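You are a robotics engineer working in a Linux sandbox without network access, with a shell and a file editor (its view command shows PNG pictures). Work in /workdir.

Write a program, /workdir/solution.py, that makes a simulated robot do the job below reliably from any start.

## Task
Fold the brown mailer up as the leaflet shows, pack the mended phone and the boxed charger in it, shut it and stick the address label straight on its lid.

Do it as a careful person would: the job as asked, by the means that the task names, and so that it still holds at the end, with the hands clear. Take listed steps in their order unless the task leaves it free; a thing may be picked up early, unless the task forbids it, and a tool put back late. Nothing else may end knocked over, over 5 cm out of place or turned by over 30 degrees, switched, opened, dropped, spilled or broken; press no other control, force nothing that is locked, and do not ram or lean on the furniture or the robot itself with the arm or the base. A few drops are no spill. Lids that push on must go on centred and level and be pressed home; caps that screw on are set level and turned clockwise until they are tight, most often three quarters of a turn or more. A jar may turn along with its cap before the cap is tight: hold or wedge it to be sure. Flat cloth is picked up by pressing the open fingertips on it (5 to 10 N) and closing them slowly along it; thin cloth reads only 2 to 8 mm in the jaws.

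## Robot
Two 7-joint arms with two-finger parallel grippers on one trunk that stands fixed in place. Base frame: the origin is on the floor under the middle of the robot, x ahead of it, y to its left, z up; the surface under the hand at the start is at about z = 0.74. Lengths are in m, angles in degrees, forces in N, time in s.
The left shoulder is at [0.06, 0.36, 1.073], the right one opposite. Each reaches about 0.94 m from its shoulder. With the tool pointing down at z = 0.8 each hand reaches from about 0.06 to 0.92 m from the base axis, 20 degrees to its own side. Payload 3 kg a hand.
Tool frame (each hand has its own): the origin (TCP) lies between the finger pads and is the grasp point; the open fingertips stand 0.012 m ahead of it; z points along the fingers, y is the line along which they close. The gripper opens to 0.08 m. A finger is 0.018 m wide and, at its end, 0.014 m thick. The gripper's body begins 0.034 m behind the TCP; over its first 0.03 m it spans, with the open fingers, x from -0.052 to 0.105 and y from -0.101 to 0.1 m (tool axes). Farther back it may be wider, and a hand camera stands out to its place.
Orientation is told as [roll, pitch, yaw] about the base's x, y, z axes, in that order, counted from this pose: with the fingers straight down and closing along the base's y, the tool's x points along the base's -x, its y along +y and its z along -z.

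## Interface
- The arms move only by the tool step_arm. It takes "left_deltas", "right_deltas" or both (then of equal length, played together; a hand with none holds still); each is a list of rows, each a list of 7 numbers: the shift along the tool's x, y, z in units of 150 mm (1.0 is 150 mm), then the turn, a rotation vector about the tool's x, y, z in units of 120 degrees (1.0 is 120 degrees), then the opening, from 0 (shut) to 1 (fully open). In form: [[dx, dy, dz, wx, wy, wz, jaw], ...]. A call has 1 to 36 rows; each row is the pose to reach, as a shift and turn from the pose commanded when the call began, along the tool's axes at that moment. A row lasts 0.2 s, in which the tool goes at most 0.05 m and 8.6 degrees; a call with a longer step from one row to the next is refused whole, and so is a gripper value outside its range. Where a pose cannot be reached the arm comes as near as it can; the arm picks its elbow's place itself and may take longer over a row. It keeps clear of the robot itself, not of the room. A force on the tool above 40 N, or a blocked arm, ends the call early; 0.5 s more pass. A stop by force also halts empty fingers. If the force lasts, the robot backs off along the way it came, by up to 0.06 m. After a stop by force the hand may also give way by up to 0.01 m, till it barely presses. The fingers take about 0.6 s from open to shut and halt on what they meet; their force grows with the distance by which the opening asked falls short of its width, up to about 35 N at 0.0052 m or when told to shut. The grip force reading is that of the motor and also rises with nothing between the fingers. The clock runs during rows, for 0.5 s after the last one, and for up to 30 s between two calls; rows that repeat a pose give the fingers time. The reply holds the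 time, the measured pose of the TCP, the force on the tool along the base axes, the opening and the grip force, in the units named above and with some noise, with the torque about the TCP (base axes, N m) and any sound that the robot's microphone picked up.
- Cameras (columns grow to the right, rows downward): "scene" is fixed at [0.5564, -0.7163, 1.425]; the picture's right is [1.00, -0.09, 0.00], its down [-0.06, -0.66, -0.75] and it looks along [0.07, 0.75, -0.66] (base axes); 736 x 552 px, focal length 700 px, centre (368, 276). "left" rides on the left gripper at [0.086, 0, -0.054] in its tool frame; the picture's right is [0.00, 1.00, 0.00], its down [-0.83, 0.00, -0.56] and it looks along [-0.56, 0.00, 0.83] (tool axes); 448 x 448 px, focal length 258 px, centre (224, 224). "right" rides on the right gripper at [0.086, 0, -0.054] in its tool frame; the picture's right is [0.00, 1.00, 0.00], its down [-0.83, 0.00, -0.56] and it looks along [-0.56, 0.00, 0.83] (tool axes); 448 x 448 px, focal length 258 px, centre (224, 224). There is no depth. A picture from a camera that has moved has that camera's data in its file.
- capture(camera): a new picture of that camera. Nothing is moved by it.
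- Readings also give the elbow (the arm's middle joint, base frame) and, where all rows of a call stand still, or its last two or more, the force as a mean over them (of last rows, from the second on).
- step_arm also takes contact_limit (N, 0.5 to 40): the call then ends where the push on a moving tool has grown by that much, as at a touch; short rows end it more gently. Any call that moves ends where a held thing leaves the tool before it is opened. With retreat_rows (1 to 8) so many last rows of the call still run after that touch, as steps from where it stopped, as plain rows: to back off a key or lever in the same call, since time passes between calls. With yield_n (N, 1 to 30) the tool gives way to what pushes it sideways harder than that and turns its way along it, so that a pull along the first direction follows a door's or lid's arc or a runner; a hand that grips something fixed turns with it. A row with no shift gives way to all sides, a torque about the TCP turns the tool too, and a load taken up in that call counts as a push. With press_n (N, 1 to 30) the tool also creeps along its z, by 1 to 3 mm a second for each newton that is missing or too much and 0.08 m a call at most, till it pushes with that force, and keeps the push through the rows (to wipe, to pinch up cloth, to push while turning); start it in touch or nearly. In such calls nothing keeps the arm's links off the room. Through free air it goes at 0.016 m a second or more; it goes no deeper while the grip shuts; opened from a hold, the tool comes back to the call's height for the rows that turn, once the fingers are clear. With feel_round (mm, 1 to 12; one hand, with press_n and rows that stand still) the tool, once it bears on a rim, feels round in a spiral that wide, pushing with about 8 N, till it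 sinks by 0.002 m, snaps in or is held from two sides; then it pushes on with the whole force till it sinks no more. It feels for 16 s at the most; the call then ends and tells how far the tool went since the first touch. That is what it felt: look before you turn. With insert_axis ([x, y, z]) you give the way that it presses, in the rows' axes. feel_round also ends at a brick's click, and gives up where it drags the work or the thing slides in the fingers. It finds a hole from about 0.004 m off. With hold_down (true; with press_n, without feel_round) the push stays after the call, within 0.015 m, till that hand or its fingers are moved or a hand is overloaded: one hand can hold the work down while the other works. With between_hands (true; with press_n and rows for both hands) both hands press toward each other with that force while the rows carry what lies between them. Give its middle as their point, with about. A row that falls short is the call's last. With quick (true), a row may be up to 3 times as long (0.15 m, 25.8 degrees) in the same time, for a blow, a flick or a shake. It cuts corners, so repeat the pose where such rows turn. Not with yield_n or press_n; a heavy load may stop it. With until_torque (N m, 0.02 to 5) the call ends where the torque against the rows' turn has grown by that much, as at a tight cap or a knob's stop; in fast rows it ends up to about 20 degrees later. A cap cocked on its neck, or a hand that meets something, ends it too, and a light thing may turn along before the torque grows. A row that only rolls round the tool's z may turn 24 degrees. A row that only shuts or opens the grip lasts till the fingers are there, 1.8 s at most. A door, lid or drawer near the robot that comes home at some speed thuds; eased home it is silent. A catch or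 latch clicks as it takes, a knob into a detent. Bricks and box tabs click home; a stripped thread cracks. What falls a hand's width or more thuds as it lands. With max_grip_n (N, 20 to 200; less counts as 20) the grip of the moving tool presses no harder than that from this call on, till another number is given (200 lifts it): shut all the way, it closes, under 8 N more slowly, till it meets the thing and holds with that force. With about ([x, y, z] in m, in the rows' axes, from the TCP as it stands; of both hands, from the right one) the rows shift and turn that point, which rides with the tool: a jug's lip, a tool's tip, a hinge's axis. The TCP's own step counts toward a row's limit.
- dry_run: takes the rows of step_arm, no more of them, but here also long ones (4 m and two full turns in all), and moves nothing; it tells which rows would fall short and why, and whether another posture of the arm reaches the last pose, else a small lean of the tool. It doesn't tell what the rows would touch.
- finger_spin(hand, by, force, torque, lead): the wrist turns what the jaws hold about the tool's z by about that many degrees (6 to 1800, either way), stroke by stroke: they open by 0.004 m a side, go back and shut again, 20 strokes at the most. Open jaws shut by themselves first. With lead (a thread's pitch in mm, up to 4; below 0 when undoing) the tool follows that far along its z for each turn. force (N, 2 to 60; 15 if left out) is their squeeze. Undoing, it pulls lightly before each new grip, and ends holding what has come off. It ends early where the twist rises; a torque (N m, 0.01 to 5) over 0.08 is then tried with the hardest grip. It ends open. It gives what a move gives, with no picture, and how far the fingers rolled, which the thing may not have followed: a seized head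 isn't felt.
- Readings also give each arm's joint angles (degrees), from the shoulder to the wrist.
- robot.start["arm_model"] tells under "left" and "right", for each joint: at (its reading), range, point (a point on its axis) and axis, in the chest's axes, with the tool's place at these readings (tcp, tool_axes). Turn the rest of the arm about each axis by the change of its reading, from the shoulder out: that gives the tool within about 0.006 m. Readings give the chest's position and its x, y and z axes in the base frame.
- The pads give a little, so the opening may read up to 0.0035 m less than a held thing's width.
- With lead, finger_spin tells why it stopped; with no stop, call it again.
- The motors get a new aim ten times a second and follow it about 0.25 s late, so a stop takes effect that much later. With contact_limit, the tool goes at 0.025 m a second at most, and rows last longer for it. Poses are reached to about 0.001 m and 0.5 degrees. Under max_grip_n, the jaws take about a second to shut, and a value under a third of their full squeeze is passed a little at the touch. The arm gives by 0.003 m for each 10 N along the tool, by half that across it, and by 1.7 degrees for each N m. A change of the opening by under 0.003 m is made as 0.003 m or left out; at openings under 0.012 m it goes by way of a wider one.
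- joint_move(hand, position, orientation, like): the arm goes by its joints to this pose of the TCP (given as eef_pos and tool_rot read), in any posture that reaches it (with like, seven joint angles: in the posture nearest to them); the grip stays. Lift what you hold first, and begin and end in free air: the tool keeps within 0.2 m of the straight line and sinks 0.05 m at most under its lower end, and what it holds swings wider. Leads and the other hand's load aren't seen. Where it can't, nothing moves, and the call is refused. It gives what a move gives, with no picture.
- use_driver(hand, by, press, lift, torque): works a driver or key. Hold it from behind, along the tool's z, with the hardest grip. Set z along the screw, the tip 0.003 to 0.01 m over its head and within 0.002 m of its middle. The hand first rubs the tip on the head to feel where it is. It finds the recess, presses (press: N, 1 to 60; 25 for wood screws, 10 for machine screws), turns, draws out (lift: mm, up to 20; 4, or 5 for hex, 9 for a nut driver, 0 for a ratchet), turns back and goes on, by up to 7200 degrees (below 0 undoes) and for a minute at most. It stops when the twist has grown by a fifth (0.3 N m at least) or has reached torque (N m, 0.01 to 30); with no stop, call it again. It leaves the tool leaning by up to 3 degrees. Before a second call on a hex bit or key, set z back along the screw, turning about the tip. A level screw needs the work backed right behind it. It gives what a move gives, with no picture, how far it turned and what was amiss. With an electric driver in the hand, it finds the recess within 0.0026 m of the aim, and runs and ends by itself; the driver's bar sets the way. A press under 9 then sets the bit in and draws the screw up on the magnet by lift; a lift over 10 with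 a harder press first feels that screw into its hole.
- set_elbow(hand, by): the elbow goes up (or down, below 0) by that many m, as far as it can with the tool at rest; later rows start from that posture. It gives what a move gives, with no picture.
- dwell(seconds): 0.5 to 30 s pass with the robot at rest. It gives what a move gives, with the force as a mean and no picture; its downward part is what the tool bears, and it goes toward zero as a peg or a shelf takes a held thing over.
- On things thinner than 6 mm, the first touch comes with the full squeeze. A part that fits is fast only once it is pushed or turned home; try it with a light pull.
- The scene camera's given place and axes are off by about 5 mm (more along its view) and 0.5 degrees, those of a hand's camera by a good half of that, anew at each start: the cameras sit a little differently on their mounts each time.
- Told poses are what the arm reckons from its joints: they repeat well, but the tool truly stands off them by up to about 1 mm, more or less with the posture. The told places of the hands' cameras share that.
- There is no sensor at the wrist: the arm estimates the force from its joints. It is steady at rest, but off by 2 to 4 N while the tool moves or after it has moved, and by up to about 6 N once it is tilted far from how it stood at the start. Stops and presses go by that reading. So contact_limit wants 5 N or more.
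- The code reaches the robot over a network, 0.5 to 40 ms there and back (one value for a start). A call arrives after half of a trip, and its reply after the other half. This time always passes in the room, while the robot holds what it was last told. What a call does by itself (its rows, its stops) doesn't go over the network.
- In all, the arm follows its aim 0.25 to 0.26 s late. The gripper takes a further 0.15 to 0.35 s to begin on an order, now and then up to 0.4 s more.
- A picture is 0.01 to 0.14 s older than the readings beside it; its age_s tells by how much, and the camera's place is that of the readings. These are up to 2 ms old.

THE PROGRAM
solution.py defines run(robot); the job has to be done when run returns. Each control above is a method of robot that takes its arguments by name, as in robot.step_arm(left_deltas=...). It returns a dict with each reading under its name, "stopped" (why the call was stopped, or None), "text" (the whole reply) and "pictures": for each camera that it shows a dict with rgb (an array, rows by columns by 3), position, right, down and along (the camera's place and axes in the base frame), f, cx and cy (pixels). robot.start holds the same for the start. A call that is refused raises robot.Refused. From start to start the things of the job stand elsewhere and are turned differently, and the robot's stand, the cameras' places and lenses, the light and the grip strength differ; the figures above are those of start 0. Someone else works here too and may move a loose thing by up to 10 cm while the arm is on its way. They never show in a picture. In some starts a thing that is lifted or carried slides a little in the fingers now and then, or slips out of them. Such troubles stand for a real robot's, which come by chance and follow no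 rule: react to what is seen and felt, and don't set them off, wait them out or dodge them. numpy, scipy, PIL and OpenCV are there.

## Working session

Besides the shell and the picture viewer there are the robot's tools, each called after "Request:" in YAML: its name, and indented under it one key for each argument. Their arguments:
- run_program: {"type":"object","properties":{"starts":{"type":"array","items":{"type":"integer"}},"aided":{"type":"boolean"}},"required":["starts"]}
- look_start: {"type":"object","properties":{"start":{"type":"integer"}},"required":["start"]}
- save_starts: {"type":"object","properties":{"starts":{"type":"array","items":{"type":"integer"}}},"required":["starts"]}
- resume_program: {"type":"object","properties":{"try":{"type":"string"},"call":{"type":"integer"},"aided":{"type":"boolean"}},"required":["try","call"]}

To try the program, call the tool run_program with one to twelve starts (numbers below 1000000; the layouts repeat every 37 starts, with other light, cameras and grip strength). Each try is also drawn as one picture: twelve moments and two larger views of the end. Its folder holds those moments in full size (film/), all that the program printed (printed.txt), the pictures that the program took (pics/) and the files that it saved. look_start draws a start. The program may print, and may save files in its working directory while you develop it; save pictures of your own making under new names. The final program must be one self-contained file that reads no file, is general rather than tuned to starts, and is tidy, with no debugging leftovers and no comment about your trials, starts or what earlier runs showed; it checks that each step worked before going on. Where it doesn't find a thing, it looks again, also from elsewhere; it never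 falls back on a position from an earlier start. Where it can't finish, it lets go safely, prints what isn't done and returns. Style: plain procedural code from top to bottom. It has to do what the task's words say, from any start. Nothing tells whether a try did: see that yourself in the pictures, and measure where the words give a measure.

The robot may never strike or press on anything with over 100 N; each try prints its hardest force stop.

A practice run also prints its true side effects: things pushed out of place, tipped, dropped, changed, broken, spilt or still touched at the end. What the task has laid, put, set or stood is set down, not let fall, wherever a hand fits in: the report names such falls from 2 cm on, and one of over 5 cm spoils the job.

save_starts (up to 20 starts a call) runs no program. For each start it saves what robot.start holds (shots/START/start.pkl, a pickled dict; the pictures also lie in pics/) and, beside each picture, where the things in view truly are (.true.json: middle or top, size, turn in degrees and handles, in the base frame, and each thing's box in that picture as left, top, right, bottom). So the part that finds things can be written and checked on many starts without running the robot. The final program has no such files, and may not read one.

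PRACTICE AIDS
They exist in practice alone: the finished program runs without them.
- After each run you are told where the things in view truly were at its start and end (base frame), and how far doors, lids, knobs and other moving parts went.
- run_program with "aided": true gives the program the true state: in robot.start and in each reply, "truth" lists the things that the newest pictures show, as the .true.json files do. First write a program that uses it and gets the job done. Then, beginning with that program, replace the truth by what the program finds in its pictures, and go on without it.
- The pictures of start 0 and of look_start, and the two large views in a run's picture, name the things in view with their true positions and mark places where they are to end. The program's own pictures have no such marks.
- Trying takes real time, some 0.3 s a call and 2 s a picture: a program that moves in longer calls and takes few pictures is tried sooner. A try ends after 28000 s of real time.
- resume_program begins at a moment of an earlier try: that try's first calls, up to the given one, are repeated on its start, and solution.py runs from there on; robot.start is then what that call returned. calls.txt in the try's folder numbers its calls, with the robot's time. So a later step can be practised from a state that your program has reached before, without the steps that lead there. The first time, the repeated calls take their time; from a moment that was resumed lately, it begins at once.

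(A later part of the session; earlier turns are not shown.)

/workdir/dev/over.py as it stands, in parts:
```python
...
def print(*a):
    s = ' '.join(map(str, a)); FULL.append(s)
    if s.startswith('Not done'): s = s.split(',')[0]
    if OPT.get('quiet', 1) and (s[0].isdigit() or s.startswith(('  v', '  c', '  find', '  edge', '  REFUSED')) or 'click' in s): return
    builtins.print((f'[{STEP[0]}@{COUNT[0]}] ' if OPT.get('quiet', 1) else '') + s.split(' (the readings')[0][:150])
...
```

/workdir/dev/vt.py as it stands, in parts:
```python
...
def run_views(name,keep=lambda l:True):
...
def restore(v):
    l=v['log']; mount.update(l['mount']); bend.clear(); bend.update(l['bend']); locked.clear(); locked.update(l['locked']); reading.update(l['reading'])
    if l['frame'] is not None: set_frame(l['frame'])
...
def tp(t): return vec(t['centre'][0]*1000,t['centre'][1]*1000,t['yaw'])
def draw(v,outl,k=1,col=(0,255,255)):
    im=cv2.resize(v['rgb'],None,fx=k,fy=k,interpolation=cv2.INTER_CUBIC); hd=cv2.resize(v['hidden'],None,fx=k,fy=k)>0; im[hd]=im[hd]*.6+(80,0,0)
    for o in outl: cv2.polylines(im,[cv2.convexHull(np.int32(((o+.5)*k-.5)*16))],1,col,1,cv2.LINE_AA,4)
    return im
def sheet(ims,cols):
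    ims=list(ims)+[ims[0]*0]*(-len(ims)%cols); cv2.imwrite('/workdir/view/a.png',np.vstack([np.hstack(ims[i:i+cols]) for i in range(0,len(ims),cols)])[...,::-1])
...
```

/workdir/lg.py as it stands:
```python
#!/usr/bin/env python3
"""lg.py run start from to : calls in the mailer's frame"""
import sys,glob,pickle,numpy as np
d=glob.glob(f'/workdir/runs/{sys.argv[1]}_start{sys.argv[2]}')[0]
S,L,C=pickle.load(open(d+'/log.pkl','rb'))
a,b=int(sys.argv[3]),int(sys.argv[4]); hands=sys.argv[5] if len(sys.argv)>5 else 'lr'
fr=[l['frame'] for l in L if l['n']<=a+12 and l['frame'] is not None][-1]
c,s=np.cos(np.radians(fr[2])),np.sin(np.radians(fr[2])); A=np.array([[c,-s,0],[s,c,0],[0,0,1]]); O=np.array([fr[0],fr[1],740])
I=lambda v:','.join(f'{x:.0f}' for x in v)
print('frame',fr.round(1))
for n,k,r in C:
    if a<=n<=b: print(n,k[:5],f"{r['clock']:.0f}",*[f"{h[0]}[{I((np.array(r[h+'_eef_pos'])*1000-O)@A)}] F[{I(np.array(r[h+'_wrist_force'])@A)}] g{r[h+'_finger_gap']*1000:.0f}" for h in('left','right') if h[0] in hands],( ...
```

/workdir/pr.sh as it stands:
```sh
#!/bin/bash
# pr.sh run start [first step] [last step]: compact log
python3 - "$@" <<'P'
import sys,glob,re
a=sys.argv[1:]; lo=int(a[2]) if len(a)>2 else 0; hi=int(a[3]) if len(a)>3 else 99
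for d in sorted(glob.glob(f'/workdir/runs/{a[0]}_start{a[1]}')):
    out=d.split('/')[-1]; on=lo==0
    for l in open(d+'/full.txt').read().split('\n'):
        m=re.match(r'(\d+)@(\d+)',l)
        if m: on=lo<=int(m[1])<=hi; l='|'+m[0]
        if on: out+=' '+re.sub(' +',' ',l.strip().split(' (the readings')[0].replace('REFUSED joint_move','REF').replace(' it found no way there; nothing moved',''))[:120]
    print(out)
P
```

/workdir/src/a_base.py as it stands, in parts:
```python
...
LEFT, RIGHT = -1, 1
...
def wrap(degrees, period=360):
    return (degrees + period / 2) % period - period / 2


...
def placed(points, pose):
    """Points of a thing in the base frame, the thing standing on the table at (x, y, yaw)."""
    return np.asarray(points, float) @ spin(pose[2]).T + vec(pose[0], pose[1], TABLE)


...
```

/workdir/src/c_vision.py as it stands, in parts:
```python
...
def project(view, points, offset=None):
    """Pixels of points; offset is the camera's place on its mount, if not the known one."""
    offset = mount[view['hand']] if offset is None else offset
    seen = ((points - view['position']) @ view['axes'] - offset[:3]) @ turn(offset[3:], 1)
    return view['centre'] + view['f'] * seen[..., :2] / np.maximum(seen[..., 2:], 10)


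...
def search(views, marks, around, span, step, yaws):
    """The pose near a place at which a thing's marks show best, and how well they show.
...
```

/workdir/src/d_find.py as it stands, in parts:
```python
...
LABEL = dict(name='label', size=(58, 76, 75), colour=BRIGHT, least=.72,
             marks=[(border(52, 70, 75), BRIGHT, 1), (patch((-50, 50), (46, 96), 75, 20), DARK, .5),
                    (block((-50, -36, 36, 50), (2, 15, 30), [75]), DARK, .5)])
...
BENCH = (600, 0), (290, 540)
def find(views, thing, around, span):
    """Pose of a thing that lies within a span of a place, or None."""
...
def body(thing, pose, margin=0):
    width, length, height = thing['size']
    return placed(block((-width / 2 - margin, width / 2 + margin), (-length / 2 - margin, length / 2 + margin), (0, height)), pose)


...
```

Request:
run_program:
  starts: [2,0,7,28,11,19]
  aided: true

```text
start 2: the program ran to its end; ended at 383 s after 241 calls; force stops 0; side effects: none; picture: runs/058_start2/film.png
truly, at the start (base frame, m): brown mailer middle [0.515, -0.114, 0.741], turned -87.0 degrees; mended phone middle [0.464, 0.164, 0.748], turned -140.0 degrees; brown mailer inside top [0.519, -0.114, 0.743], turned -87.0 degrees; boxed charger middle [0.675, 0.098, 0.749], turned -34.0 degrees; address label middle [0.684, -0.37, 0.815], turned -94.0 degrees; brown mailer right inner wall middle [0.524, -0.298, 0.741], turned to -0.0 degrees (shut 90.0, open 0.0); brown mailer right wall top middle [0.522, -0.266, 0.741], turned to -0.0 degrees (shut 90.0, open 0.0); brown mailer right outer wall middle [0.521, -0.234, 0.741], turned to -0.0 degrees (shut 90.0, open 0.0); label feeder middle [0.729, -0.374, 0.777], turned -94.0 degrees; brown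 mailer right back ear middle [0.599, -0.22, 0.741], turned to 0.0 degrees (shut 90.0, open 0.0); keypad middle [0.615, 0.37, 0.756], turned -90.0 degrees; brown mailer right front ear middle [0.441, -0.228, 0.741], turned to -0.0 degrees (shut 90.0, open 0.0); brown mailer right lid wing middle [0.68, -0.207, 0.741], turned to 0.0 degrees (shut 90.0, open 0.0); brown mailer left lid wing middle [0.67, -0.006, 0.741], turned to 0.0 degrees (shut 90.0, open 0.0); brown mailer left inner wall middle [0.507, 0.07, 0.741], turned to -0.0 degrees (shut 90.0, open 0.0); brown mailer left back ear middle [0.589, -0.001, 0.741], turned to 0.0 degrees (shut 90.0, open 0.0)
truly, at the end (base frame, m): brown mailer middle [0.496, -0.022, 0.742], turned -90.0 degrees; mended phone middle [0.57, 0.252, 0.748], turned -140.0 degrees; brown mailer inside top [0.5, -0.022, 0.743], turned -90.0 degrees; boxed charger middle [0.744, 0.119, 0.749], turned -36.0 degrees; address label middle [0.684, -0.37, 0.815], turned -94.0 degrees; brown mailer right front ear middle [0.459, -0.108, 0.774], turned to 93.4 degrees (shut 90.0, open 0.0); brown mailer left front ear middle [0.46, 0.065, 0.774], turned to 92.8 degrees (shut 90.0, open 0.0); brown mailer right back ear middle [0.558, -0.11, 0.775], turned to 87.6 degrees (shut 90.0, open 0.0); brown mailer left back ear middle [0.559, 0.066, 0.775], turned to 87.9 degrees (shut 90.0, open 0.0); brown mailer right lid wing middle [0.638, -0.123, 0.801], turned to 1.0 degrees (shut 90.0, open 0.0); brown mailer left lid wing middle [0.639, 0.078, 0.801], turned to 0.6 degrees (shut 90.0, open 0.0); brown mailer right wall top middle [0.496, -0.174, 0.742], turned to 1.3 degrees (shut 90.0, open 0.0); brown mailer right outer wall middle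 [0.496, -0.142, 0.742], turned to -0.0 degrees (shut 90.0, open 0.0); brown mailer left wall top middle [0.497, 0.131, 0.742], turned to 0.6 degrees (shut 90.0, open 0.0); brown mailer left outer wall middle [0.497, 0.098, 0.742], turned to 0.1 degrees (shut 90.0, open 0.0); brown mailer right inner wall middle [0.496, -0.206, 0.742], turned to -0.0 degrees (shut 90.0, open 0.0)
truly, parts that move: brown mailer right inner wall turns from 90 (shut) to 0 (open) degrees: -0 at the start, -0 to -0 on the way, -0 at the end; brown mailer right wall top turns from 90 (shut) to 0 (open) degrees: -0 at the start, -0 to 1.4 on the way, 1.3 at the end; brown mailer right outer wall turns from 90 (shut) to 0 (open) degrees: -0 at the start, -0.1 to 0.1 on the way, -0 at the end; brown mailer right back ear turns from 90 (shut) to 0 (open) degrees: 0 at the start, 0 to 172 on the way, 87.6 at the end; brown mailer right front ear turns from 90 (shut) to 0 (open) degrees: -0 at the start, -78.8 to 172 on the way, 93.4 at the end; brown mailer right lid wing turns from 90 (shut) to 0 (open) degrees: 0 at the start, 0 to 1.1 on the way, 1 at the end; brown mailer left lid wing turns from 90 (shut) to 0 (open) degrees: 0 at the start, 0 to 0.7 on the way, 0.6 at the end; brown mailer left inner wall turns from 90 (shut) to 0 (open) degrees: -0 at the start, -0 to -0 on the way, -0 at the end
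[1@39] Could not make room: the charger is not in the fingers
[9@238] Could not raise the back wall: back wall rests at 33 degrees
[9@239]    T rfea=93 lfea=93 rbea=88 lbea=88
[9@241] Not done: raise the back wall
[9@241] real 351 s

start 0: the program ran to its end; ended at 548 s after 326 calls; force stops 0; side effects: parcel left back ear is still touched; parcel right side is still touched; parcel right inner is still touched; picture: runs/058_start0/film.png
truly, at the start (base frame, m): brown mailer middle [0.581, -0.056, 0.741], turned -66.0 degrees; mended phone middle [0.752, 0.208, 0.748], turned 139.0 degrees; brown mailer inside top [0.584, -0.055, 0.743], turned -66.0 degrees; boxed charger middle [0.518, 0.295, 0.749], turned -17.0 degrees; address label middle [0.704, -0.329, 0.815], turned -78.0 degrees; brown mailer right wall top middle [0.642, -0.196, 0.741], turned to -0.0 degrees (shut 90.0, open 0.0); brown mailer right inner wall middle [0.655, -0.224, 0.741], turned to -0.0 degrees (shut 90.0, open 0.0); brown mailer right outer wall middle [0.629, -0.166, 0.741], turned to -0.0 degrees (shut 90.0, open 0.0); brown mailer right front ear middle [0.553, -0.189, 0.741], turned to -0.0 degrees (shut 90.0, open 0.0); label feeder middle [0.748, -0.32, 0.777], turned -78.0 degrees; brown mailer right back ear middle [0.697, -0.125, 0.741], turned to 0.0 degrees (shut 90.0, open 0.0); brown mailer front wall middle [0.507, -0.089, 0.741], turned to 0.0 degrees (shut 90.0, open 0.0); brown mailer right lid wing middle [0.767, -0.084, 0.741], turned to 0.0 degrees (shut 90.0, open 0.0); brown mailer back wall middle [0.655, -0.024, 0.741], turned to -0.0 degrees (shut 90.0, open 0.0); brown mailer left inner wall middle [0.506, 0.112, 0.741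], turned to -0.0 degrees (shut 90.0, open 0.0); display module middle [0.51, 0.42, 0.754], turned 90.0 degrees
truly, at the end (base frame, m): brown mailer middle [0.553, 0.008, 0.743], turned -91.0 degrees; mended phone middle [0.755, 0.226, 0.748], turned 140.0 degrees; address label middle [0.705, -0.33, 0.815], turned -78.0 degrees; brown mailer right outer wall middle [0.552, -0.082, 0.773], turned to 90.5 degrees (shut 90.0, open 0.0); brown mailer right inner wall middle [0.552, -0.074, 0.777], turned to 123.4 degrees (shut 90.0, open 0.0); brown mailer right front ear middle [0.522, -0.078, 0.772], turned to 90.0 degrees (shut 90.0, open 0.0); brown mailer right wall top middle [0.552, -0.079, 0.804], turned to 51.8 degrees (shut 90.0, open 0.0); brown mailer left back ear middle [0.585, 0.095, 0.77], turned to 89.1 degrees (shut 90.0, open 0.0); brown mailer left outer wall middle [0.556, 0.128, 0.742], turned to 0.9 degrees (shut 90.0, open 0.0); brown mailer left wall top middle [0.556, 0.16, 0.742], turned to 0.8 degrees (shut 90.0, open 0.0); brown mailer left lid wing middle [0.612, 0.109, 0.849], turned to -0.7 degrees (shut 90.0, open 0.0); brown mailer left front ear middle [0.526, 0.096, 0.77], turned to 90.4 degrees (shut 90.0, open 0.0); brown mailer left inner wall middle [0.557, 0.192, 0.742], turned to -0.0 degrees (shut 90.0, open 0.0); brown mailer front wall middle [0.501, 0.009, 0.771], turned to 88.8 degrees (shut 90.0, open 0.0); brown mailer right lid wing middle [0.608, -0.092, 0.852], turned to -1.4 degrees (shut 90.0, open 0.0); brown mailer back wall middle [0.606, 0.007, 0.772], turned to 87.9 degrees (shut 90.0, open 0.0)
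truly, parts that move: brown mailer right wall top turns from 90 (shut) to 0 (open) degrees: -0 at the start, -0 to 51.8 on the way, 51.8 at the end; brown mailer right inner wall turns from 90 (shut) to 0 (open) degrees: -0 at the start, -0 to 155 on the way, 123.4 at the end; brown mailer right outer wall turns from 90 (shut) to 0 (open) degrees: -0 at the start, -0.3 to 91.9 on the way, 90.5 at the end; brown mailer right front ear turns from 90 (shut) to 0 (open) degrees: -0 at the start, -78.8 to 172 on the way, 90 at the end; brown mailer right back ear turns from 90 (shut) to 0 (open) degrees: 0 at the start, 0 to 172 on the way, 90 at the end; brown mailer front wall turns from 90 (shut) to 0 (open) degrees: 0 at the start, 0 to 163.5 on the way, 88.8 at the end; brown mailer right lid wing turns from 90 (shut) to 0 (open) degrees: 0 at the start, -1.4 to 1 on the way, -1.4 at the end; brown mailer back wall turns from 90 (shut) to 0 (open) degrees: -0 at the start, -0.2 to 92.8 on the way, 87.9 at the end
[9@214] Could not raise the back wall: back wall rests at -4 degrees
[12@320]   STOP@320 l tcp[-133,17,63] F[-0,3,0] q[-50,69,71,131,-118,59,91]
[12@320]   STOP@320 r tcp[88,-12,32] F[1,0,0] q[-30,60,60,118,-73,52,75]
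[12@323] Could not lock the right side: stopped in row 4 (right hand): the held thing left the tool; the commanded pose is now the measured one
[12@324]    T rowa=90 riwa=123 rfea=90 rwto=52 lbea=89 lfea=90 fwa=89 bwa=88
[12@326] Not done: lock the right side
[12@326] real 549 s

start 7: the program ran to its end; ended at 912 s after 527 calls; force stops 0; side effects: mended phone was let fall 3 cm into its place; picture: runs/058_start7/film.png
truly, at the start (base frame, m): brown mailer middle [0.705, 0.112, 0.741], turned 114.0 degrees; mended phone middle [0.573, 0.376, 0.748], turned 95.0 degrees; brown mailer inside top [0.701, 0.111, 0.743], turned 114.0 degrees; boxed charger middle [0.523, 0.278, 0.749], turned 163.0 degrees; address label middle [0.763, -0.244, 0.815], turned -61.0 degrees; brown mailer left lid wing middle [0.6, -0.044, 0.741], turned to 0.0 degrees (shut 90.0, open 0.0); brown mailer left back ear middle [0.677, -0.02, 0.741], turned to 0.0 degrees (shut 90.0, open 0.0); brown mailer tuck flap middle [0.49, 0.017, 0.741], turned to -0.0 degrees (shut 90.0, open 0.0); brown mailer lid middle [0.559, 0.048, 0.741], turned to -0.0 degrees (shut 90.0, open 0.0); brown mailer back wall middle [0.631, 0.08, 0.741], turned to -0.0 degrees (shut 90.0, open 0.0); label feeder middle [0.803, -0.222, 0.777], turned -61.0 degrees; brown mailer left wall top middle [0.767, -0.027, 0.741], turned to -0.0 degrees (shut 90.0, open 0.0); brown mailer left inner wall middle [0.779, -0.056, 0.741], turned to -0.0 degrees (shut 90.0, open 0.0); brown mailer left outer wall middle [0.753, 0.003, 0.741], turned to -0.0 degrees (shut 90.0, open 0.0); display module middle [0.56, 0.47, 0.754], turned 90.0 degrees; earpiece middle [0.635, 0.47, 0.754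], turned -90.0 degrees
truly, at the end (base frame, m): brown mailer middle [0.596, 0.091, 0.741], turned -91.0 degrees; mended phone middle [0.575, 0.373, 0.748], turned 82.0 degrees; brown mailer inside top [0.6, 0.091, 0.743], turned -91.0 degrees; boxed charger middle [0.599, 0.093, 0.752], turned -92.0 degrees; address label middle [0.763, -0.244, 0.815], turned -61.0 degrees; display module middle [0.56, 0.47, 0.754], turned 90.0 degrees; earpiece middle [0.635, 0.47, 0.754], turned -90.0 degrees; parts rest middle [0.66, 0.515, 0.746], turned -90.0 degrees; keypad middle [0.715, 0.47, 0.756], turned -90.0 degrees; brown mailer left outer wall middle [0.598, 0.182, 0.771], turned to 89.5 degrees (shut 90.0, open 0.0); brown mailer left wall top middle [0.598, 0.178, 0.8], turned to 88.5 degrees (shut 90.0, open 0.0); brown mailer left inner wall middle [0.598, 0.175, 0.772], turned to 90.8 degrees (shut 90.0, open 0.0); brown mailer left lid wing middle [0.684, 0.166, 0.842], turned to 96.2 degrees (shut 90.0, open 0.0); brown mailer front wall middle [0.545, 0.092, 0.77], turned to 89.6 degrees (shut 90.0, open 0.0); brown mailer back wall middle [0.648, 0.09, 0.771], turned to 89.5 degrees (shut 90.0, open 0.0); brown mailer lid middle [0.692, 0.089, 0.824], turned to -60.6 degrees (shut 90.0, open 0.0)
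truly, parts that move: brown mailer left lid wing turns from 90 (shut) to 0 (open) degrees: 0 at the start, 0 to 172 on the way, 96.2 at the end; brown mailer left back ear turns from 90 (shut) to 0 (open) degrees: 0 at the start, 0 to 172 on the way, 89.4 at the end; brown mailer tuck flap turns from 90 (shut) to 0 (open) degrees: -0 at the start, -5 to 125.8 on the way, 70.3 at the end; brown mailer lid turns from 90 (shut) to 0 (open) degrees: -0 at the start, -104.5 to 0.3 on the way, -60.6 at the end; brown mailer back wall turns from 90 (shut) to 0 (open) degrees: -0 at the start, -0.1 to 92.8 on the way, 89.5 at the end; brown mailer left wall top turns from 90 (shut) to 0 (open) degrees: -0 at the start, -0 to 90.7 on the way, 88.5 at the end; brown mailer left inner wall turns from 90 (shut) to 0 (open) degrees: -0 at the start, -0 to 154.6 on the way, 90.8 at the end; brown mailer left outer wall turns from 90 (shut) to 0 (open) degrees: -0 at the start, -0.2 to 90.5 on the way, 89.5 at the end
[9@227] Could not raise the back wall: back wall rests at 30 degrees
[20@521]   STOP@521 l tcp[-276,-25,51] F[-2,-0,-0] q[-68,56,64,127,-73,51,34]
[20@521]   STOP@521 r tcp[402,1,382] F[0,0,0] q[-74,47,105,111,-53,93,-48]
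[20@524] Could not pack the phone: stopped in row 1 (left hand): the held thing left the tool; the commanded pose is now the measured one
[20@525]    T lowa=90 lwto=88 liwa=91 lwi=96 fwa=90 bwa=90 li=-61
[20@527] Not done: pack the phone
[20@527] real 913 s

start 28: the program ran to its end; ended at 202 s after 117 calls; force stops 0; side effects: parcel phone is still touched; picture: runs/058_start28/film.png
truly, at the start (base frame, m): brown mailer middle [0.487, -0.043, 0.741], turned 145.0 degrees; mended phone middle [0.451, 0.185, 0.748], turned 45.0 degrees; brown mailer inside top [0.484, -0.046, 0.743], turned 145.0 degrees; boxed charger middle [0.723, 0.081, 0.749], turned -137.0 degrees; address label middle [0.436, -0.397, 0.815], turned -102.0 degrees; label feeder middle [0.48, -0.406, 0.777], turned -102.0 degrees; brown mailer left lid wing middle [0.476, -0.231, 0.741], turned to 0.0 degrees (shut 90.0, open 0.0); brown mailer right front ear middle [0.443, 0.085, 0.741], turned to -0.0 degrees (shut 90.0, open 0.0); brown mailer front wall middle [0.533, 0.023, 0.741], turned to 0.0 degrees (shut 90.0, open 0.0); earpiece middle [0.535, 0.32, 0.754], turned -90.0 degrees; brown mailer left back ear middle [0.531, -0.171, 0.741], turned to 0.0 degrees (shut 90.0, open 0.0); display module middle [0.46, 0.32, 0.754], turned 90.0 degrees; brown mailer right outer wall middle [0.389, 0.027, 0.741], turned to -0.0 degrees (shut 90.0, open 0.0); keypad middle [0.615, 0.32, 0.756], turned -90.0 degrees; brown mailer tuck flap middle [0.351, -0.234, 0.741], turned to -0.0 degrees (shut 90.0, open 0.0); brown mailer right wall top middle [0.362, 0.045, 0.741], turned to -0.0 degrees (shut 90.0, open 0.0)
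truly, at the end (base frame, m): brown mailer middle [0.527, 0.026, 0.742], turned -106.0 degrees; mended phone middle [0.761, 0.214, 0.748], turned 39.0 degrees; brown mailer inside top [0.531, 0.025, 0.743], turned -106.0 degrees; boxed charger middle [0.844, 0.216, 0.749], turned -140.0 degrees; address label middle [0.436, -0.397, 0.815], turned -102.0 degrees; brown mailer left lid wing middle [0.708, 0.078, 0.742], turned to 0.0 degrees (shut 90.0, open 0.0); brown mailer left back ear middle [0.627, 0.088, 0.764], turned to 88.2 degrees (shut 90.0, open 0.0); keypad middle [0.615, 0.32, 0.756], turned -90.0 degrees; brown mailer left inner wall middle [0.578, 0.202, 0.742], turned to -0.0 degrees (shut 90.0, open 0.0); brown mailer tuck flap middle [0.752, -0.04, 0.742], turned to -0.0 degrees (shut 90.0, open 0.0); brown mailer left wall top middle [0.57, 0.172, 0.742], turned to -0.0 degrees (shut 90.0, open 0.0); front shell middle [0.635, 0.412, 0.75], turned -90.0 degrees; brown mailer lid middle [0.68, -0.019, 0.742], turned to -0.1 degrees (shut 90.0, open 0.0); brown mailer left outer wall middle [0.56, 0.141, 0.742], turned to 0.0 degrees (shut 90.0, open 0.0); leaflet middle [0.937, -0.086, 0.873], turned -90.0 degrees; leaflet middle [0.873, 0.53, 0.873], turned -90.0 degrees
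truly, parts that move: brown mailer left lid wing turns from 90 (shut) to 0 (open) degrees: 0 at the start, 0 to 0 on the way, 0 at the end; brown mailer right front ear turns from 90 (shut) to 0 (open) degrees: -0 at the start, -0 to 1.4 on the way, 1.2 at the end; brown mailer front wall turns from 90 (shut) to 0 (open) degrees: 0 at the start, 0 to 0 on the way, 0 at the end; brown mailer left back ear turns from 90 (shut) to 0 (open) degrees: 0 at the start, 0 to 172 on the way, 88.2 at the end; brown mailer right outer wall turns from 90 (shut) to 0 (open) degrees: -0 at the start, -0.1 to 0.4 on the way, 0.4 at the end; brown mailer tuck flap turns from 90 (shut) to 0 (open) degrees: -0 at the start, -0 to -0 on the way, -0 at the end; brown mailer right wall top turns from 90 (shut) to 0 (open) degrees: -0 at the start, -0 to 0.9 on the way, 0.6 at the end; brown mailer lid turns from 90 (shut) to 0 (open) degrees: -0 at the start, -0.1 to -0 on the way, -0.1 at the end
[3@99] Could not slide the mailer to its place: a finger met something beside the charger
[3@114] Could not slide the mailer to its place: a finger met something beside the charger
[3@115]    T lbea=88
[3@117] Not done: slide the mailer to its place
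[3@117] real 171 s

start 11: the program ran to its end; ended at 157 s after 96 calls; force stops 0; side effects: parcel right side is still touched; picture: runs/058_start11/film.png
truly, at the start (base frame, m): brown mailer middle [0.641, -0.198, 0.741], turned -113.0 degrees; mended phone middle [0.615, 0.157, 0.748], turned 120.0 degrees; brown mailer inside top [0.644, -0.199, 0.743], turned -113.0 degrees; boxed charger middle [0.805, 0.063, 0.749], turned -88.0 degrees; address label middle [0.761, -0.457, 0.815], turned -76.0 degrees; brown mailer right inner wall middle [0.568, -0.367, 0.741], turned to -0.0 degrees (shut 90.0, open 0.0); brown mailer right wall top middle [0.581, -0.338, 0.741], turned to -0.0 degrees (shut 90.0, open 0.0); brown mailer right outer wall middle [0.593, -0.308, 0.741], turned to -0.0 degrees (shut 90.0, open 0.0); brown mailer right front ear middle [0.525, -0.268, 0.741], turned to -0.0 degrees (shut 90.0, open 0.0); brown mailer right back ear middle [0.67, -0.33, 0.741], turned to 0.0 degrees (shut 90.0, open 0.0); brown mailer front wall middle [0.567, -0.166, 0.741], turned to 0.0 degrees (shut 90.0, open 0.0); brown mailer right lid wing middle [0.748, -0.353, 0.741], turned to 0.0 degrees (shut 90.0, open 0.0); brown mailer left front ear middle [0.611, -0.065, 0.741], turned to -0.0 degrees (shut 90.0, open 0.0); brown mailer back wall middle [0.715, -0.229, 0.741], turned to -0.0 degrees (shut 90.0, open 0.0); label feeder middle [0.804, -0.446, 0.777], turned -76.0 degrees; display module middle [0.61, 0.27, 0.754], turned 90.0 degrees
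truly, at the end (base frame, m): brown mailer middle [0.64, -0.198, 0.741], turned -113.0 degrees; mended phone middle [0.811, 0.181, 0.748], turned 80.0 degrees; brown mailer inside top [0.644, -0.199, 0.743], turned -113.0 degrees; boxed charger middle [0.527, 0.261, 0.749], turned -180.0 degrees; address label middle [0.761, -0.457, 0.815], turned -76.0 degrees; brown mailer right outer wall middle [0.593, -0.308, 0.741], turned to -0.1 degrees (shut 90.0, open 0.0); brown mailer right wall top middle [0.58, -0.338, 0.741], turned to 0.9 degrees (shut 90.0, open 0.0); brown mailer right inner wall middle [0.568, -0.367, 0.742], turned to -0.0 degrees (shut 90.0, open 0.0); brown mailer right back ear middle [0.67, -0.33, 0.742], turned to 0.0 degrees (shut 90.0, open 0.0); brown mailer right front ear middle [0.524, -0.268, 0.742], turned to 0.0 degrees (shut 90.0, open 0.0); brown mailer back wall middle [0.715, -0.229, 0.742], turned to 0.0 degrees (shut 90.0, open 0.0); brown mailer front wall middle [0.567, -0.166, 0.742], turned to 0.0 degrees (shut 90.0, open 0.0); brown mailer right lid wing middle [0.748, -0.353, 0.741], turned to 0.0 degrees (shut 90.0, open 0.0); brown mailer left wall top middle [0.7, -0.058, 0.742], turned to -0.0 degrees (shut 90.0, open 0.0); brown mailer left outer wall middle [0.687, -0.087, 0.742], turned to -0.0 degrees (shut 90.0, open 0.0); brown mailer left back ear middle [0.756, -0.128, 0.742], turned to -0.0 degrees (shut 90.0, open 0.0)
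truly, parts that move: brown mailer right inner wall turns from 90 (shut) to 0 (open) degrees: -0 at the start, -0 to -0 on the way, -0 at the end; brown mailer right wall top turns from 90 (shut) to 0 (open) degrees: -0 at the start, -0 to 0.9 on the way, 0.9 at the end; brown mailer right outer wall turns from 90 (shut) to 0 (open) degrees: -0 at the start, -0.1 to -0 on the way, -0.1 at the end; brown mailer right front ear turns from 90 (shut) to 0 (open) degrees: -0 at the start, -0 to -0 on the way, 0 at the end; brown mailer right back ear turns from 90 (shut) to 0 (open) degrees: 0 at the start, 0 to 0 on the way, 0 at the end; brown mailer front wall turns from 90 (shut) to 0 (open) degrees: 0 at the start, 0 to 0 on the way, 0 at the end; brown mailer right lid wing turns from 90 (shut) to 0 (open) degrees: 0 at the start, 0 to 0 on the way, 0 at the end; brown mailer left front ear turns from 90 (shut) to 0 (open) degrees: -0 at the start, -0 to -0 on the way, -0 at the end
[2@75]   @75 left hand out of reach, approached as far as the arm can: row 4 (row 4: the arm is stretched; short by 0.004 m and 1.0 degrees)
[2@75] Could not fold the first back ear: a pose is out of reach
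[2@78]   @78 left hand out of reach, approached as far as the arm can: row 10 (row 10: the arm is stretched; short by 0.004 m and 0.0 degrees)
[2@78] The left hand did not come clear: a pose is out of reach
[2@93]   @93 left hand out of reach, approached as far as the arm can: row 4 (row 4: the arm is stretched; short by 0.005 m and 1.0 degrees)
[2@93] Could not fold the first back ear: a pose is out of reach
[2@94]    T 
[2@96] Not done: fold the first back ear
[2@96] real 145 s

start 19: the program ran to its end; ended at 152 s after 92 calls; force stops 0; side effects: none; picture: runs/058_start19/film.png
truly, at the start (base frame, m): brown mailer middle [0.419, -0.113, 0.741], turned -98.0 degrees; mended phone middle [0.437, 0.142, 0.748], turned -76.0 degrees; brown mailer inside top [0.423, -0.114, 0.743], turned -98.0 degrees; boxed charger middle [0.646, 0.107, 0.749], turned 30.0 degrees; address label middle [0.384, -0.476, 0.815], turned -97.0 degrees; brown mailer right inner wall middle [0.394, -0.296, 0.741], turned to -0.0 degrees (shut 90.0, open 0.0); label feeder middle [0.429, -0.482, 0.777], turned -97.0 degrees; brown mailer right wall top middle [0.398, -0.264, 0.741], turned to -0.0 degrees (shut 90.0, open 0.0); brown mailer right back ear middle [0.482, -0.233, 0.741], turned to 0.0 degrees (shut 90.0, open 0.0); brown mailer right outer wall middle [0.402, -0.232, 0.741], turned to -0.0 degrees (shut 90.0, open 0.0); brown mailer right lid wing middle [0.563, -0.235, 0.741], turned to 0.0 degrees (shut 90.0, open 0.0); brown mailer right front ear middle [0.325, -0.212, 0.741], turned to -0.0 degrees (shut 90.0, open 0.0); brown mailer back wall middle [0.499, -0.124, 0.741], turned to -0.0 degrees (shut 90.0, open 0.0); brown mailer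 lid middle [0.577, -0.135, 0.741], turned to -0.0 degrees (shut 90.0, open 0.0); brown mailer left inner wall middle [0.443, 0.069, 0.741], turned to 0.0 degrees (shut 90.0, open 0.0); brown mailer left back ear middle [0.512, -0.015, 0.741], turned to 0.0 degrees (shut 90.0, open 0.0)
truly, at the end (base frame, m): brown mailer middle [0.489, -0.114, 0.742], turned -82.0 degrees; mended phone middle [0.438, 0.179, 0.748], turned -80.0 degrees; brown mailer inside top [0.493, -0.113, 0.743], turned -82.0 degrees; boxed charger middle [0.646, 0.107, 0.749], turned 30.0 degrees; address label middle [0.384, -0.476, 0.815], turned -97.0 degrees; brown mailer left back ear middle [0.555, -0.015, 0.764], turned to 87.9 degrees (shut 90.0, open 0.0); brown mailer back wall middle [0.569, -0.102, 0.741], turned to 0.2 degrees (shut 90.0, open 0.0); brown mailer left lid wing middle [0.633, 0.008, 0.742], turned to 0.0 degrees (shut 90.0, open 0.0); brown mailer left outer wall middle [0.472, 0.005, 0.742], turned to 0.1 degrees (shut 90.0, open 0.0); brown mailer left wall top middle [0.468, 0.037, 0.742], turned to 0.0 degrees (shut 90.0, open 0.0); brown mailer lid middle [0.647, -0.091, 0.742], turned to 0.2 degrees (shut 90.0, open 0.0); brown mailer left inner wall middle [0.463, 0.068, 0.742], turned to 0.0 degrees (shut 90.0, open 0.0); brown mailer left front ear middle [0.396, -0.016, 0.742], turned to -0.0 degrees (shut 90.0, open 0.0); brown mailer front wall middle [0.41, -0.125, 0.742], turned to 0.0 degrees (shut 90.0, open 0.0); brown mailer tuck flap middle [0.722, -0.08, 0.742], turned to -0.0 degrees (shut 90.0, open 0.0); brown mailer right back ear middle [0.583, -0.211, 0.742], turned to 1.3 degrees (shut 90.0, open 0.0)
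truly, parts that move: brown mailer right inner wall turns from 90 (shut) to 0 (open) degrees: -0 at the start, -0 to -0 on the way, -0 at the end; brown mailer right wall top turns from 90 (shut) to 0 (open) degrees: -0 at the start, -0 to 0.7 on the way, 0.7 at the end; brown mailer right back ear turns from 90 (shut) to 0 (open) degrees: 0 at the start, 0 to 1.4 on the way, 1.3 at the end; brown mailer right outer wall turns from 90 (shut) to 0 (open) degrees: -0 at the start, -0.1 to -0 on the way, -0 at the end; brown mailer right lid wing turns from 90 (shut) to 0 (open) degrees: 0 at the start, 0 to 0.8 on the way, 0.8 at the end; brown mailer right front ear turns from 90 (shut) to 0 (open) degrees: -0 at the start, -0 to 1.4 on the way, 1.4 at the end; brown mailer back wall turns from 90 (shut) to 0 (open) degrees: -0 at the start, -0 to 0.2 on the way, 0.2 at the end; brown mailer lid turns from 90 (shut) to 0 (open) degrees: -0 at the start, -0 to 0.2 on the way, 0.2 at the end
[0@18]   NOT FOUND label [ 384. -476.  -97.]
[0@22]   NOT FOUND label [ 384. -476.  -97.]
[3@84]   @84 left hand out of reach, approached as far as the arm can: row 8 (row 8: the arm would meet the other arm; short by 0.037 m and 4.0 degrees)
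[3@84] Could not slide the mailer to its place: a pose is out of reach
[3@89]   @89 left hand out of reach, approached as far as the arm can: row 1 (row 1: the arm would meet the other arm; short by 0.038 m and 2.0 degrees)
[3@89] Could not slide the mailer to its place: a pose is out of reach
[3@90]    T lbea=88
[3@92] Not done: slide the mailer to its place
[3@92] real 154 s
```

```bash
cd /workdir && ./pr.sh 058 7; ./pr.sh 058 0 6; ./pr.sh 058 2 9;  ./lg.py 058 2 220 235; ./lg.py 058 0 196 210; ./lg.py 058 7 513 521 l
```

```text
058_start7 |0@0 edge 450.0 goal [590. 85. -90.] err [-1.4 1.1 -0. ] |1@18 find charger ERR [ 0.3 2.5 -0.1] v ERR[-1.7 1.4 -0. ] |2@56 c ERR[-2.4 1.4 0.2] v ERR[-2. 0.6 -0. ] lbea=88 |3@80 |4@106 c ERR[-0.7 1.6 -0.3] v ERR[-0.4 1.4 -0.1] rbea=88 |5@130 c ERR[-0.2 1.5 -0.3] v fwa=24 |6@150 c ERR[-0.9 1.4 -0.1] v fwa=94 lfea=-40 rfea=-40 |7@167 c fwa=84 v rfea=94 |8@187 v ERR[-0.8 1.5 -0.5] lfea=95 |9@207 c ERR[-0.2 1.6 -0.3] v ERR[-1.5 1.3 -0.1] Could not raise the back wall: back wall rests at 30 degrees v ERR[-1.3 1.3 -0.1] c ERR[-0.5 1.7 0.1] fwa=75 bwa=30 v ERR[-0.7 1.3 0.4] lfea=88 |10@253 c ERR[-0.6 1.5 0.3] bwa=35 v ERR[-1.6 1.3 -0.3] lfea=88(96) rwto=12 riwa=92 |11@279 c ERR[-0.6 2.1 -0.7] lfea=88(96) v lfea=88(96) rowa=48 |12@303 c ERR[-0.2 1.8 -0.6] lfea=88(96) c ERR[ 0.1 2.2 -0.6] fwa=88 bwa=93 lfea=88(96) @335 heard: click v ERR[-0.6 2. 0.4] lfea=88(96) rfea=89 rowa=90 rwto=90 |13@344 c bwa=88 v lfea=88(96) liwa=91 |14@369 v ERR[0.2 1.4 0.2] lwto=12 |15@392 @410 heard: click v ERR[ 0.2 1.6 -0. ] lowa=90 lwto=89 |16@419 v lwi=96 |17@444 c ERR[ 1.3 2.3 -0.9] v ERR[-0.9 2.3 0.3] rwi=96 |18@469 c ERR[-0.8 2.7 -0.2] v tu=70 |19@489 find charger ERR [-0.3 3.1 1.1] c ERR[ 1.7 2.3 -1. ] |20@511 find phone ERR [-4.6 1.7 -0.5] STOP@521 l tcp[-276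,-25,51] F[-2,-0,-0] q[-68,56,64,127,-73,51,34] STOP@521 r tcp[402,1,382] F[0,0,0] q[-74,47,105,111,-53,93,-48] Could not pack the phone: stopped in row 1 (left hand): the held thing left the tool; the commanded pose is now the meas T lowa=90 lwto=88 liwa=91 lwi=96 fwa=90 bwa=90 li=-61 Not done: pack the phone, stand the lid up, shut the lid, stick the label on, press the label down real 913 s
058_start0 |6@137 c ERR[ 1.5 0.6 -0.4] v fwa=94 lfea=-40 rfea=-40 |7@154 c ERR[ 2. 1.1 -0.6] fwa=84 v rfea=97 |8@174 v lfea=95 |9@194 v ERR[9.4 1.8 0.2] tilt26 fwa=76(86) lfea=90 Could not raise the back wall: back wall rests at -4 degrees v ERR[7. 2. 0.3] tilt26 fwa=76(141) c ERR[13. 2. 0.3] LOST fwa=76(141) bwa=26(-3) |10@240 c ERR[ 2.1 0.1 -0.7] fwa=76(141) bwa=42 v ERR[ 0.6 1.4 -0.1] rwto=12 riwa=92 |11@266 c ERR[ 1.7 2.1 -0.5] fwa=76(141) v rowa=48 |12@290 c ERR[ 2.1 0.8 -0. ] fwa=76(141) c ERR[ 0.7 1.9 -0.1] fwa=89 bwa=93 STOP@320 l tcp[-133,17,63] F[-0,3,0] q[-50,69,71,131,-118,59,91] STOP@320 r tcp[88,-12,32] F[1,0,0] q[-30,60,60,118,-73,52,75] Could not lock the right side: stopped in row 4 (right hand): the held thing left the tool; the commanded pose is now th T rowa=90 riwa=123 rfea=90 rwto=52 lbea=89 lfea=90 fwa=89 bwa=88 Not done: lock the right side, fold the left inner wall, raise the left outer wall, lock the left side, fold the left wi real 549 s
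058_start2 |9@218 Could not raise the back wall: back wall rests at 33 degrees T rfea=93 lfea=93 rbea=88 lbea=88 Not done: raise the back wall, fold the right inner wall, raise the right outer wall, lock the right side, fold the left real 351 s
frame [494.1 -21.9 270.6]
220 step_ 352 l[-138,-10,292] F[-0,-2,0] g80 r[136,-0,23] F[0,0,1] g72 
221 step_ 355 l[-138,-10,292] F[-0,-2,0] g80 r[136,-0,18] F[0,-0,2] g72 stopped in row 10 (right hand)
222 step_ 356 l[-138,-10,292] F[-0,-2,0] g80 r[136,-0,17] F[3,-4,22] g72 
224 joint 358 l[-87,85,160] F[-2,-2,1] g80 r[136,-0,17] F[2,-3,22] g72 
225 step_ 361 l[-87,85,37] F[-0,-3,-0] g30 r[136,-0,17] F[3,-3,22] g72 
226 step_ 362 l[-88,86,37] F[-0,-2,-1] g3 r[136,-0,17] F[3,-3,22] g72 
227 step_ 370 l[-89,21,44] F[-6,1,16] g3 r[135,-1,17] F[1,-2,21] g72 
228 step_ 372 l[-87,47,50] F[-0,-7,-1] g3 r[136,1,17] F[2,-3,22] g72 
229 step_ 373 l[-87,50,51] F[-1,-4,0] g24 r[136,1,17] F[2,-3,23] g72 
230 step_ 374 l[-88,50,101] F[0,-4,1] g24 r[136,1,17] F[2,-3,22] g72 
231 step_ 375 l[-88,49,200] F[0,-1,-0] g24 r[136,1,17] F[2,-2,22] g72 
232 step_ 376 l[-87,50,199] F[0,-2,0] g24 r[136,0,191] F[0,-0,-1] g72 
233 joint 379 l[-140,-12,292] F[1,-2,-0] g24 r[136,-0,192] F[1,-0,-1] g72 
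234 step_ 380 l[-139,-11,292] F[1,-2,0] g80 r[136,-0,192] F[0,-0,-1] g72 
235 joint 382 l[-140,-11,292] F[1,-3,0] g80 r[139,-14,292] F[-0,1,-1] g72 
frame [548.9   3.6 270.4]
196 step_ 325 l[-139,-13,292] F[-0,1,1] g80 r[136,-0,23] F[2,-1,2] g72 
197 step_ 328 l[-139,-13,292] F[-0,1,1] g80 r[136,-0,18] F[2,0,2] g72 stopped in row 11 (right hand)
198 step_ 330 l[-139,-13,292] F[-0,1,1] g80 r[136,-0,18] F[4,-4,21] g72 
200 joint 332 l[-88,85,160] F[-0,2,0] g80 r[136,-0,18] F[4,-4,23] g72 
201 step_ 334 l[-87,85,38] F[-1,1,1] g30 r[136,-0,18] F[4,-4,23] g72 
202 step_ 336 l[-87,86,38] F[-0,1,1] g3 r[136,-0,18] F[4,-3,23] g72 
203 step_ 343 l[-89,24,49] F[-5,8,19] g3 r[135,-1,17] F[2,-3,22] g72 
204 step_ 346 l[-85,47,51] F[4,-3,-1] g3 r[136,2,17] F[0,2,24] g72 
205 step_ 347 l[-85,48,51] F[0,0,1] g24 r[136,2,17] F[0,2,23] g72 
206 step_ 348 l[-87,50,102] F[-0,2,1] g24 r[136,2,17] F[0,2,23] g72 
207 step_ 350 l[-87,51,201] F[-1,2,-0] g24 r[136,2,17] F[1,2,23] g72 
208 step_ 352 l[-86,52,200] F[1,3,2] g24 r[136,-1,190] F[0,0,-1] g72 
209 joint 354 l[-139,-11,292] F[1,2,-0] g24 r[135,-0,190] F[-0,0,-1] g72 
210 step_ 357 l[-140,-13,292] F[1,1,3] g80 r[136,-0,189] F[0,0,-1] g72 
frame [596.1  92.3 269.1]
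513 joint 902 l[-284,-30,200] F[-1,1,0] g80 
514 step_ 904 l[-283,-31,91] F[-1,-0,1] g80 
516 step_ 906 l[-281,-26,43] F[-1,-1,1] g64 
517 step_ 908 l[-281,-27,21] F[-1,1,-0] g64 
518 step_ 910 l[-281,-27,21] F[-1,0,-0] g50 
519 step_ 911 l[-281,-27,51] F[-1,0,-0] g50 
521 step_ 911 l[-276,-25,51] F[-2,-0,-0] g7 stopped in row 1 (left hand): 
```

```bash
cd /workdir && ./pr.sh 058 19;  ./lg.py 058 19 66 90; ./lg.py 058 0 312 320 r; ./pr.sh 058 28 3; ./pr.sh 058 11 0 1
```

```text
058_start19 |0@0 NOT FOUND label [ 384. -476. -97.] NOT FOUND label [ 384. -476. -97.] edge 302.0 goal [ 490. -115. -82.] err [0.2 0.7 0.1] |1@26 |2@50 v ERR[ 0.8 1.3 -0.1] lbea=88 |3@74 REF left @84 left hand out of reach, approached as far as the arm can: row 8 (row 8: the arm would meet the other arm; short by 0 Could not slide the mailer to its place: a pose is out of reach REF left @89 left hand out of reach, approached as far as the arm can: row 1 (row 1: the arm would meet the other arm; short by 0 Could not slide the mailer to its place: a pose is out of reach T lbea=88 Not done: slide the mailer to its place, fold the second back ear, lift the front wall, fold the front wall, fold the ri real 154 s
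frame [ 419.7 -112.3  262.2]
66 step_ 117 l[-112,74,82] F[0,0,-0] g0 r[123,-0,16] F[3,1,21] g72 
67 step_ 118 l[-113,74,160] F[0,0,0] g0 r[123,-0,16] F[2,1,21] g72 
68 step_ 119 l[-113,74,159] F[0,1,1] g0 r[123,-0,152] F[-1,0,-1] g72 
69 joint 121 l[-132,-31,292] F[1,-0,1] g0 r[123,-1,152] F[-0,1,-2] g72 
70 step_ 122 l[-132,-31,292] F[1,0,1] g80 r[123,-1,152] F[-0,1,-2] g72 
71 joint 124 l[-132,-31,292] F[1,0,1] g80 r[144,7,292] F[-1,2,-1] g72 
72 step_ 125 l[-132,-31,292] F[1,0,1] g80 r[144,7,292] F[-1,1,-0] g80 
75 joint 128 l[-442,112,382] F[-1,-0,1] g80 r[143,6,292] F[0,1,-0] g80 
76 joint 131 l[-441,112,382] F[-1,-1,0] g80 r[-86,76,160] F[-0,0,-0] g80 
77 step_ 133 l[-441,112,382] F[-1,-1,0] g80 r[-88,77,29] F[-1,1,0] g40 
78 step_ 135 l[-441,112,382] F[-1,-1,0] g80 r[-88,77,29] F[-1,1,0] g2 
79 step_ 137 l[-441,112,382] F[-1,-1,-0] g80 r[-113,120,29] F[-1,1,1] g2 
80 step_ 139 l[-441,112,382] F[-1,-1,-0] g80 r[-113,120,28] F[-1,1,1] g30 
81 step_ 140 l[-441,112,382] F[-1,-1,0] g80 r[-112,120,78] F[-1,1,-1] g30 
82 step_ 141 l[-441,112,382] F[-2,-1,0] g80 r[-111,120,161] F[-1,1,-1] g30 
84 step_ 143 l[-181,46,301] F[-0,-0,2] g80 r[-112,119,161] F[-1,0,-1] g30 
85 step_ 146 l[-181,50,313] F[-9,-6,33] g80 r[-104,121,191] F[7,7,-34] g30 
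86 step_ 150 l[-182,49,346] F[1,0,0] g80 r[-112,119,206] F[-1,2,0] g30 
87 step_ 152 l[-183,50,357] F[-5,-2,22] g80 r[-107,120,230] F[2,3,-23] g30 
89 step_ 152 l[-183,50,357] F[-5,-3,21] g80 r[-107,121,231] F[3,4,-22] g30 
frame [552.7   9.9 268.9]
312 step_ 529 r[136,-12,95] F[1,1,-0] g80 
313 step_ 532 r[70,-12,79] F[11,-2,1] g80 
314 step_ 536 r[82,-13,50] F[-0,-1,3] g25 
315 step_ 538 r[82,-12,50] F[0,-1,3] g28 
316 step_ 540 r[82,-12,50] F[2,-1,1] g26 
317 step_ 543 r[88,-12,42] F[-1,-2,8] g11 
318 step_ 546 r[89,-12,42] F[2,-1,1] g13 
319 step_ 546 r[88,-12,38] F[6,-1,14] g12 
320 step_ 548 r[88,-12,32] F[1,0,0] g12 stopped in row 4 (right hand):
058_start28 |3@80 Could not slide the mailer to its place: a finger met something beside the charger Could not slide the mailer to its place: a finger met something beside the charger T lbea=88 Not done: slide the mailer to its place, fold the second back ear, lift the front wall, fold the front wall, fold the ri real 171 s
058_start11 |0@0 find charger ERR [-1.9 25. -2.1] edge 502.0 goal [640. -50. -90.] err [-0.7 -0.5 0. ] |1@18 find phone ERR [-29.6 26.5 88.8] find phone ERR [-2. 0.4 3.7] find phone ERR [-3.6 -0.4 2.6]
```

```bash
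cd /workdir && cat > dev/t_find.py <<'E'
N={'phone':'mended phone','charger':'boxed charger','label':'address label'}
ims=[]
for d in sorted(glob.glob('/workdir/runs/05[5-9]*')+glob.glob('/workdir/runs/0[6-9]*')):
    r=d.split('/')[-1]
    if not glob.glob(d+'/log.pkl') or (RUNS and r[:3] not in RUNS): continue
    V=run_views(r); s=r
    for a,b in zip(V,V[1:]):
        if a['hand']==LEFT and b['hand']==RIGHT and a['position'][2]>1170 and b['position'][2]>1170 and a['log']['step']<4:
            restore(V[min(9,len(V)-1)])
            for th in THINGS:
                t={**b['truth'],**a['truth']}.get(N[th['name']])
                if t is None: continue
                p,sc=search([a,b],th['marks'],*BENCH,8,np.arange(0,360,15)); e=p-tp(t); e[2]=wrap(e[2])
                q=find([a,b],th,*BENCH); f=e*np.nan if q is None else q-tp(t); f[2]=wrap(f[2],180)
                bad=not abs(f).max()<5
                s+=f" {th['name'][0]}{sc:.2f}"+(f"{e.round()}{f.round()}" if bad else '')
                if bad:
                    v=b if th is LABEL else a; c=project(v,placed([(0,0,th['size'][2])],tp(t)))[0]; im=draw(v,[project(v,body(th,p))],1)
                    ims.append(cv2.resize(cv2.getRectSubPix(im,(110,110),tuple(map(float,c))),None,fx=2,fy=2,interpolation=cv2.INTER_CUBIC))
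    print(s)
if ims: sheet(ims[:12],6)
E
time python3 dev/vt.py "RUNS=['058'];THINGS=[PHONE,CHARGER,LABEL];exec(open('dev/t_find.py').read())"
```

```text
058_start0 p0.38 c0.64 l0.97 p0.38 c0.64 l0.97 p0.39 c0.64 l0.97
058_start11 p0.36 c0.45[-1.  5.  9.][-0.  4.  9.] l0.88 p0.37 c0.45[-1. 25. -2.][-2. 25. -2.] l0.86 p0.38 c0.65 l0.86
058_start19 p0.28 c0.67 l0.60[ -30.  692. -173.][nan nan nan] p0.28 c0.66 l0.60[ -30.  694. -173.][nan nan nan] p0.34 c0.68 l0.55[ 22. 648. 108.][nan nan nan] p0.30 c0.61 l0.90 p0.27 c0.66 l0.60[ -30.  694. -173.][nan nan nan]
058_start2 p0.28 c0.67 l0.94 p0.27 c0.67 l0.94 p0.33 c0.66 l0.94
058_start28 p0.33 c0.65 l0.97 p0.34 c0.66 l0.97 p0.36 c0.61 l0.97
058_start7 p0.34 c0.58 l0.87 p0.34 c0.58 l0.88 p0.33 c0.68 l0.88
real	4m3.812s
user	4m19.677s
sys	0m6.800s
```

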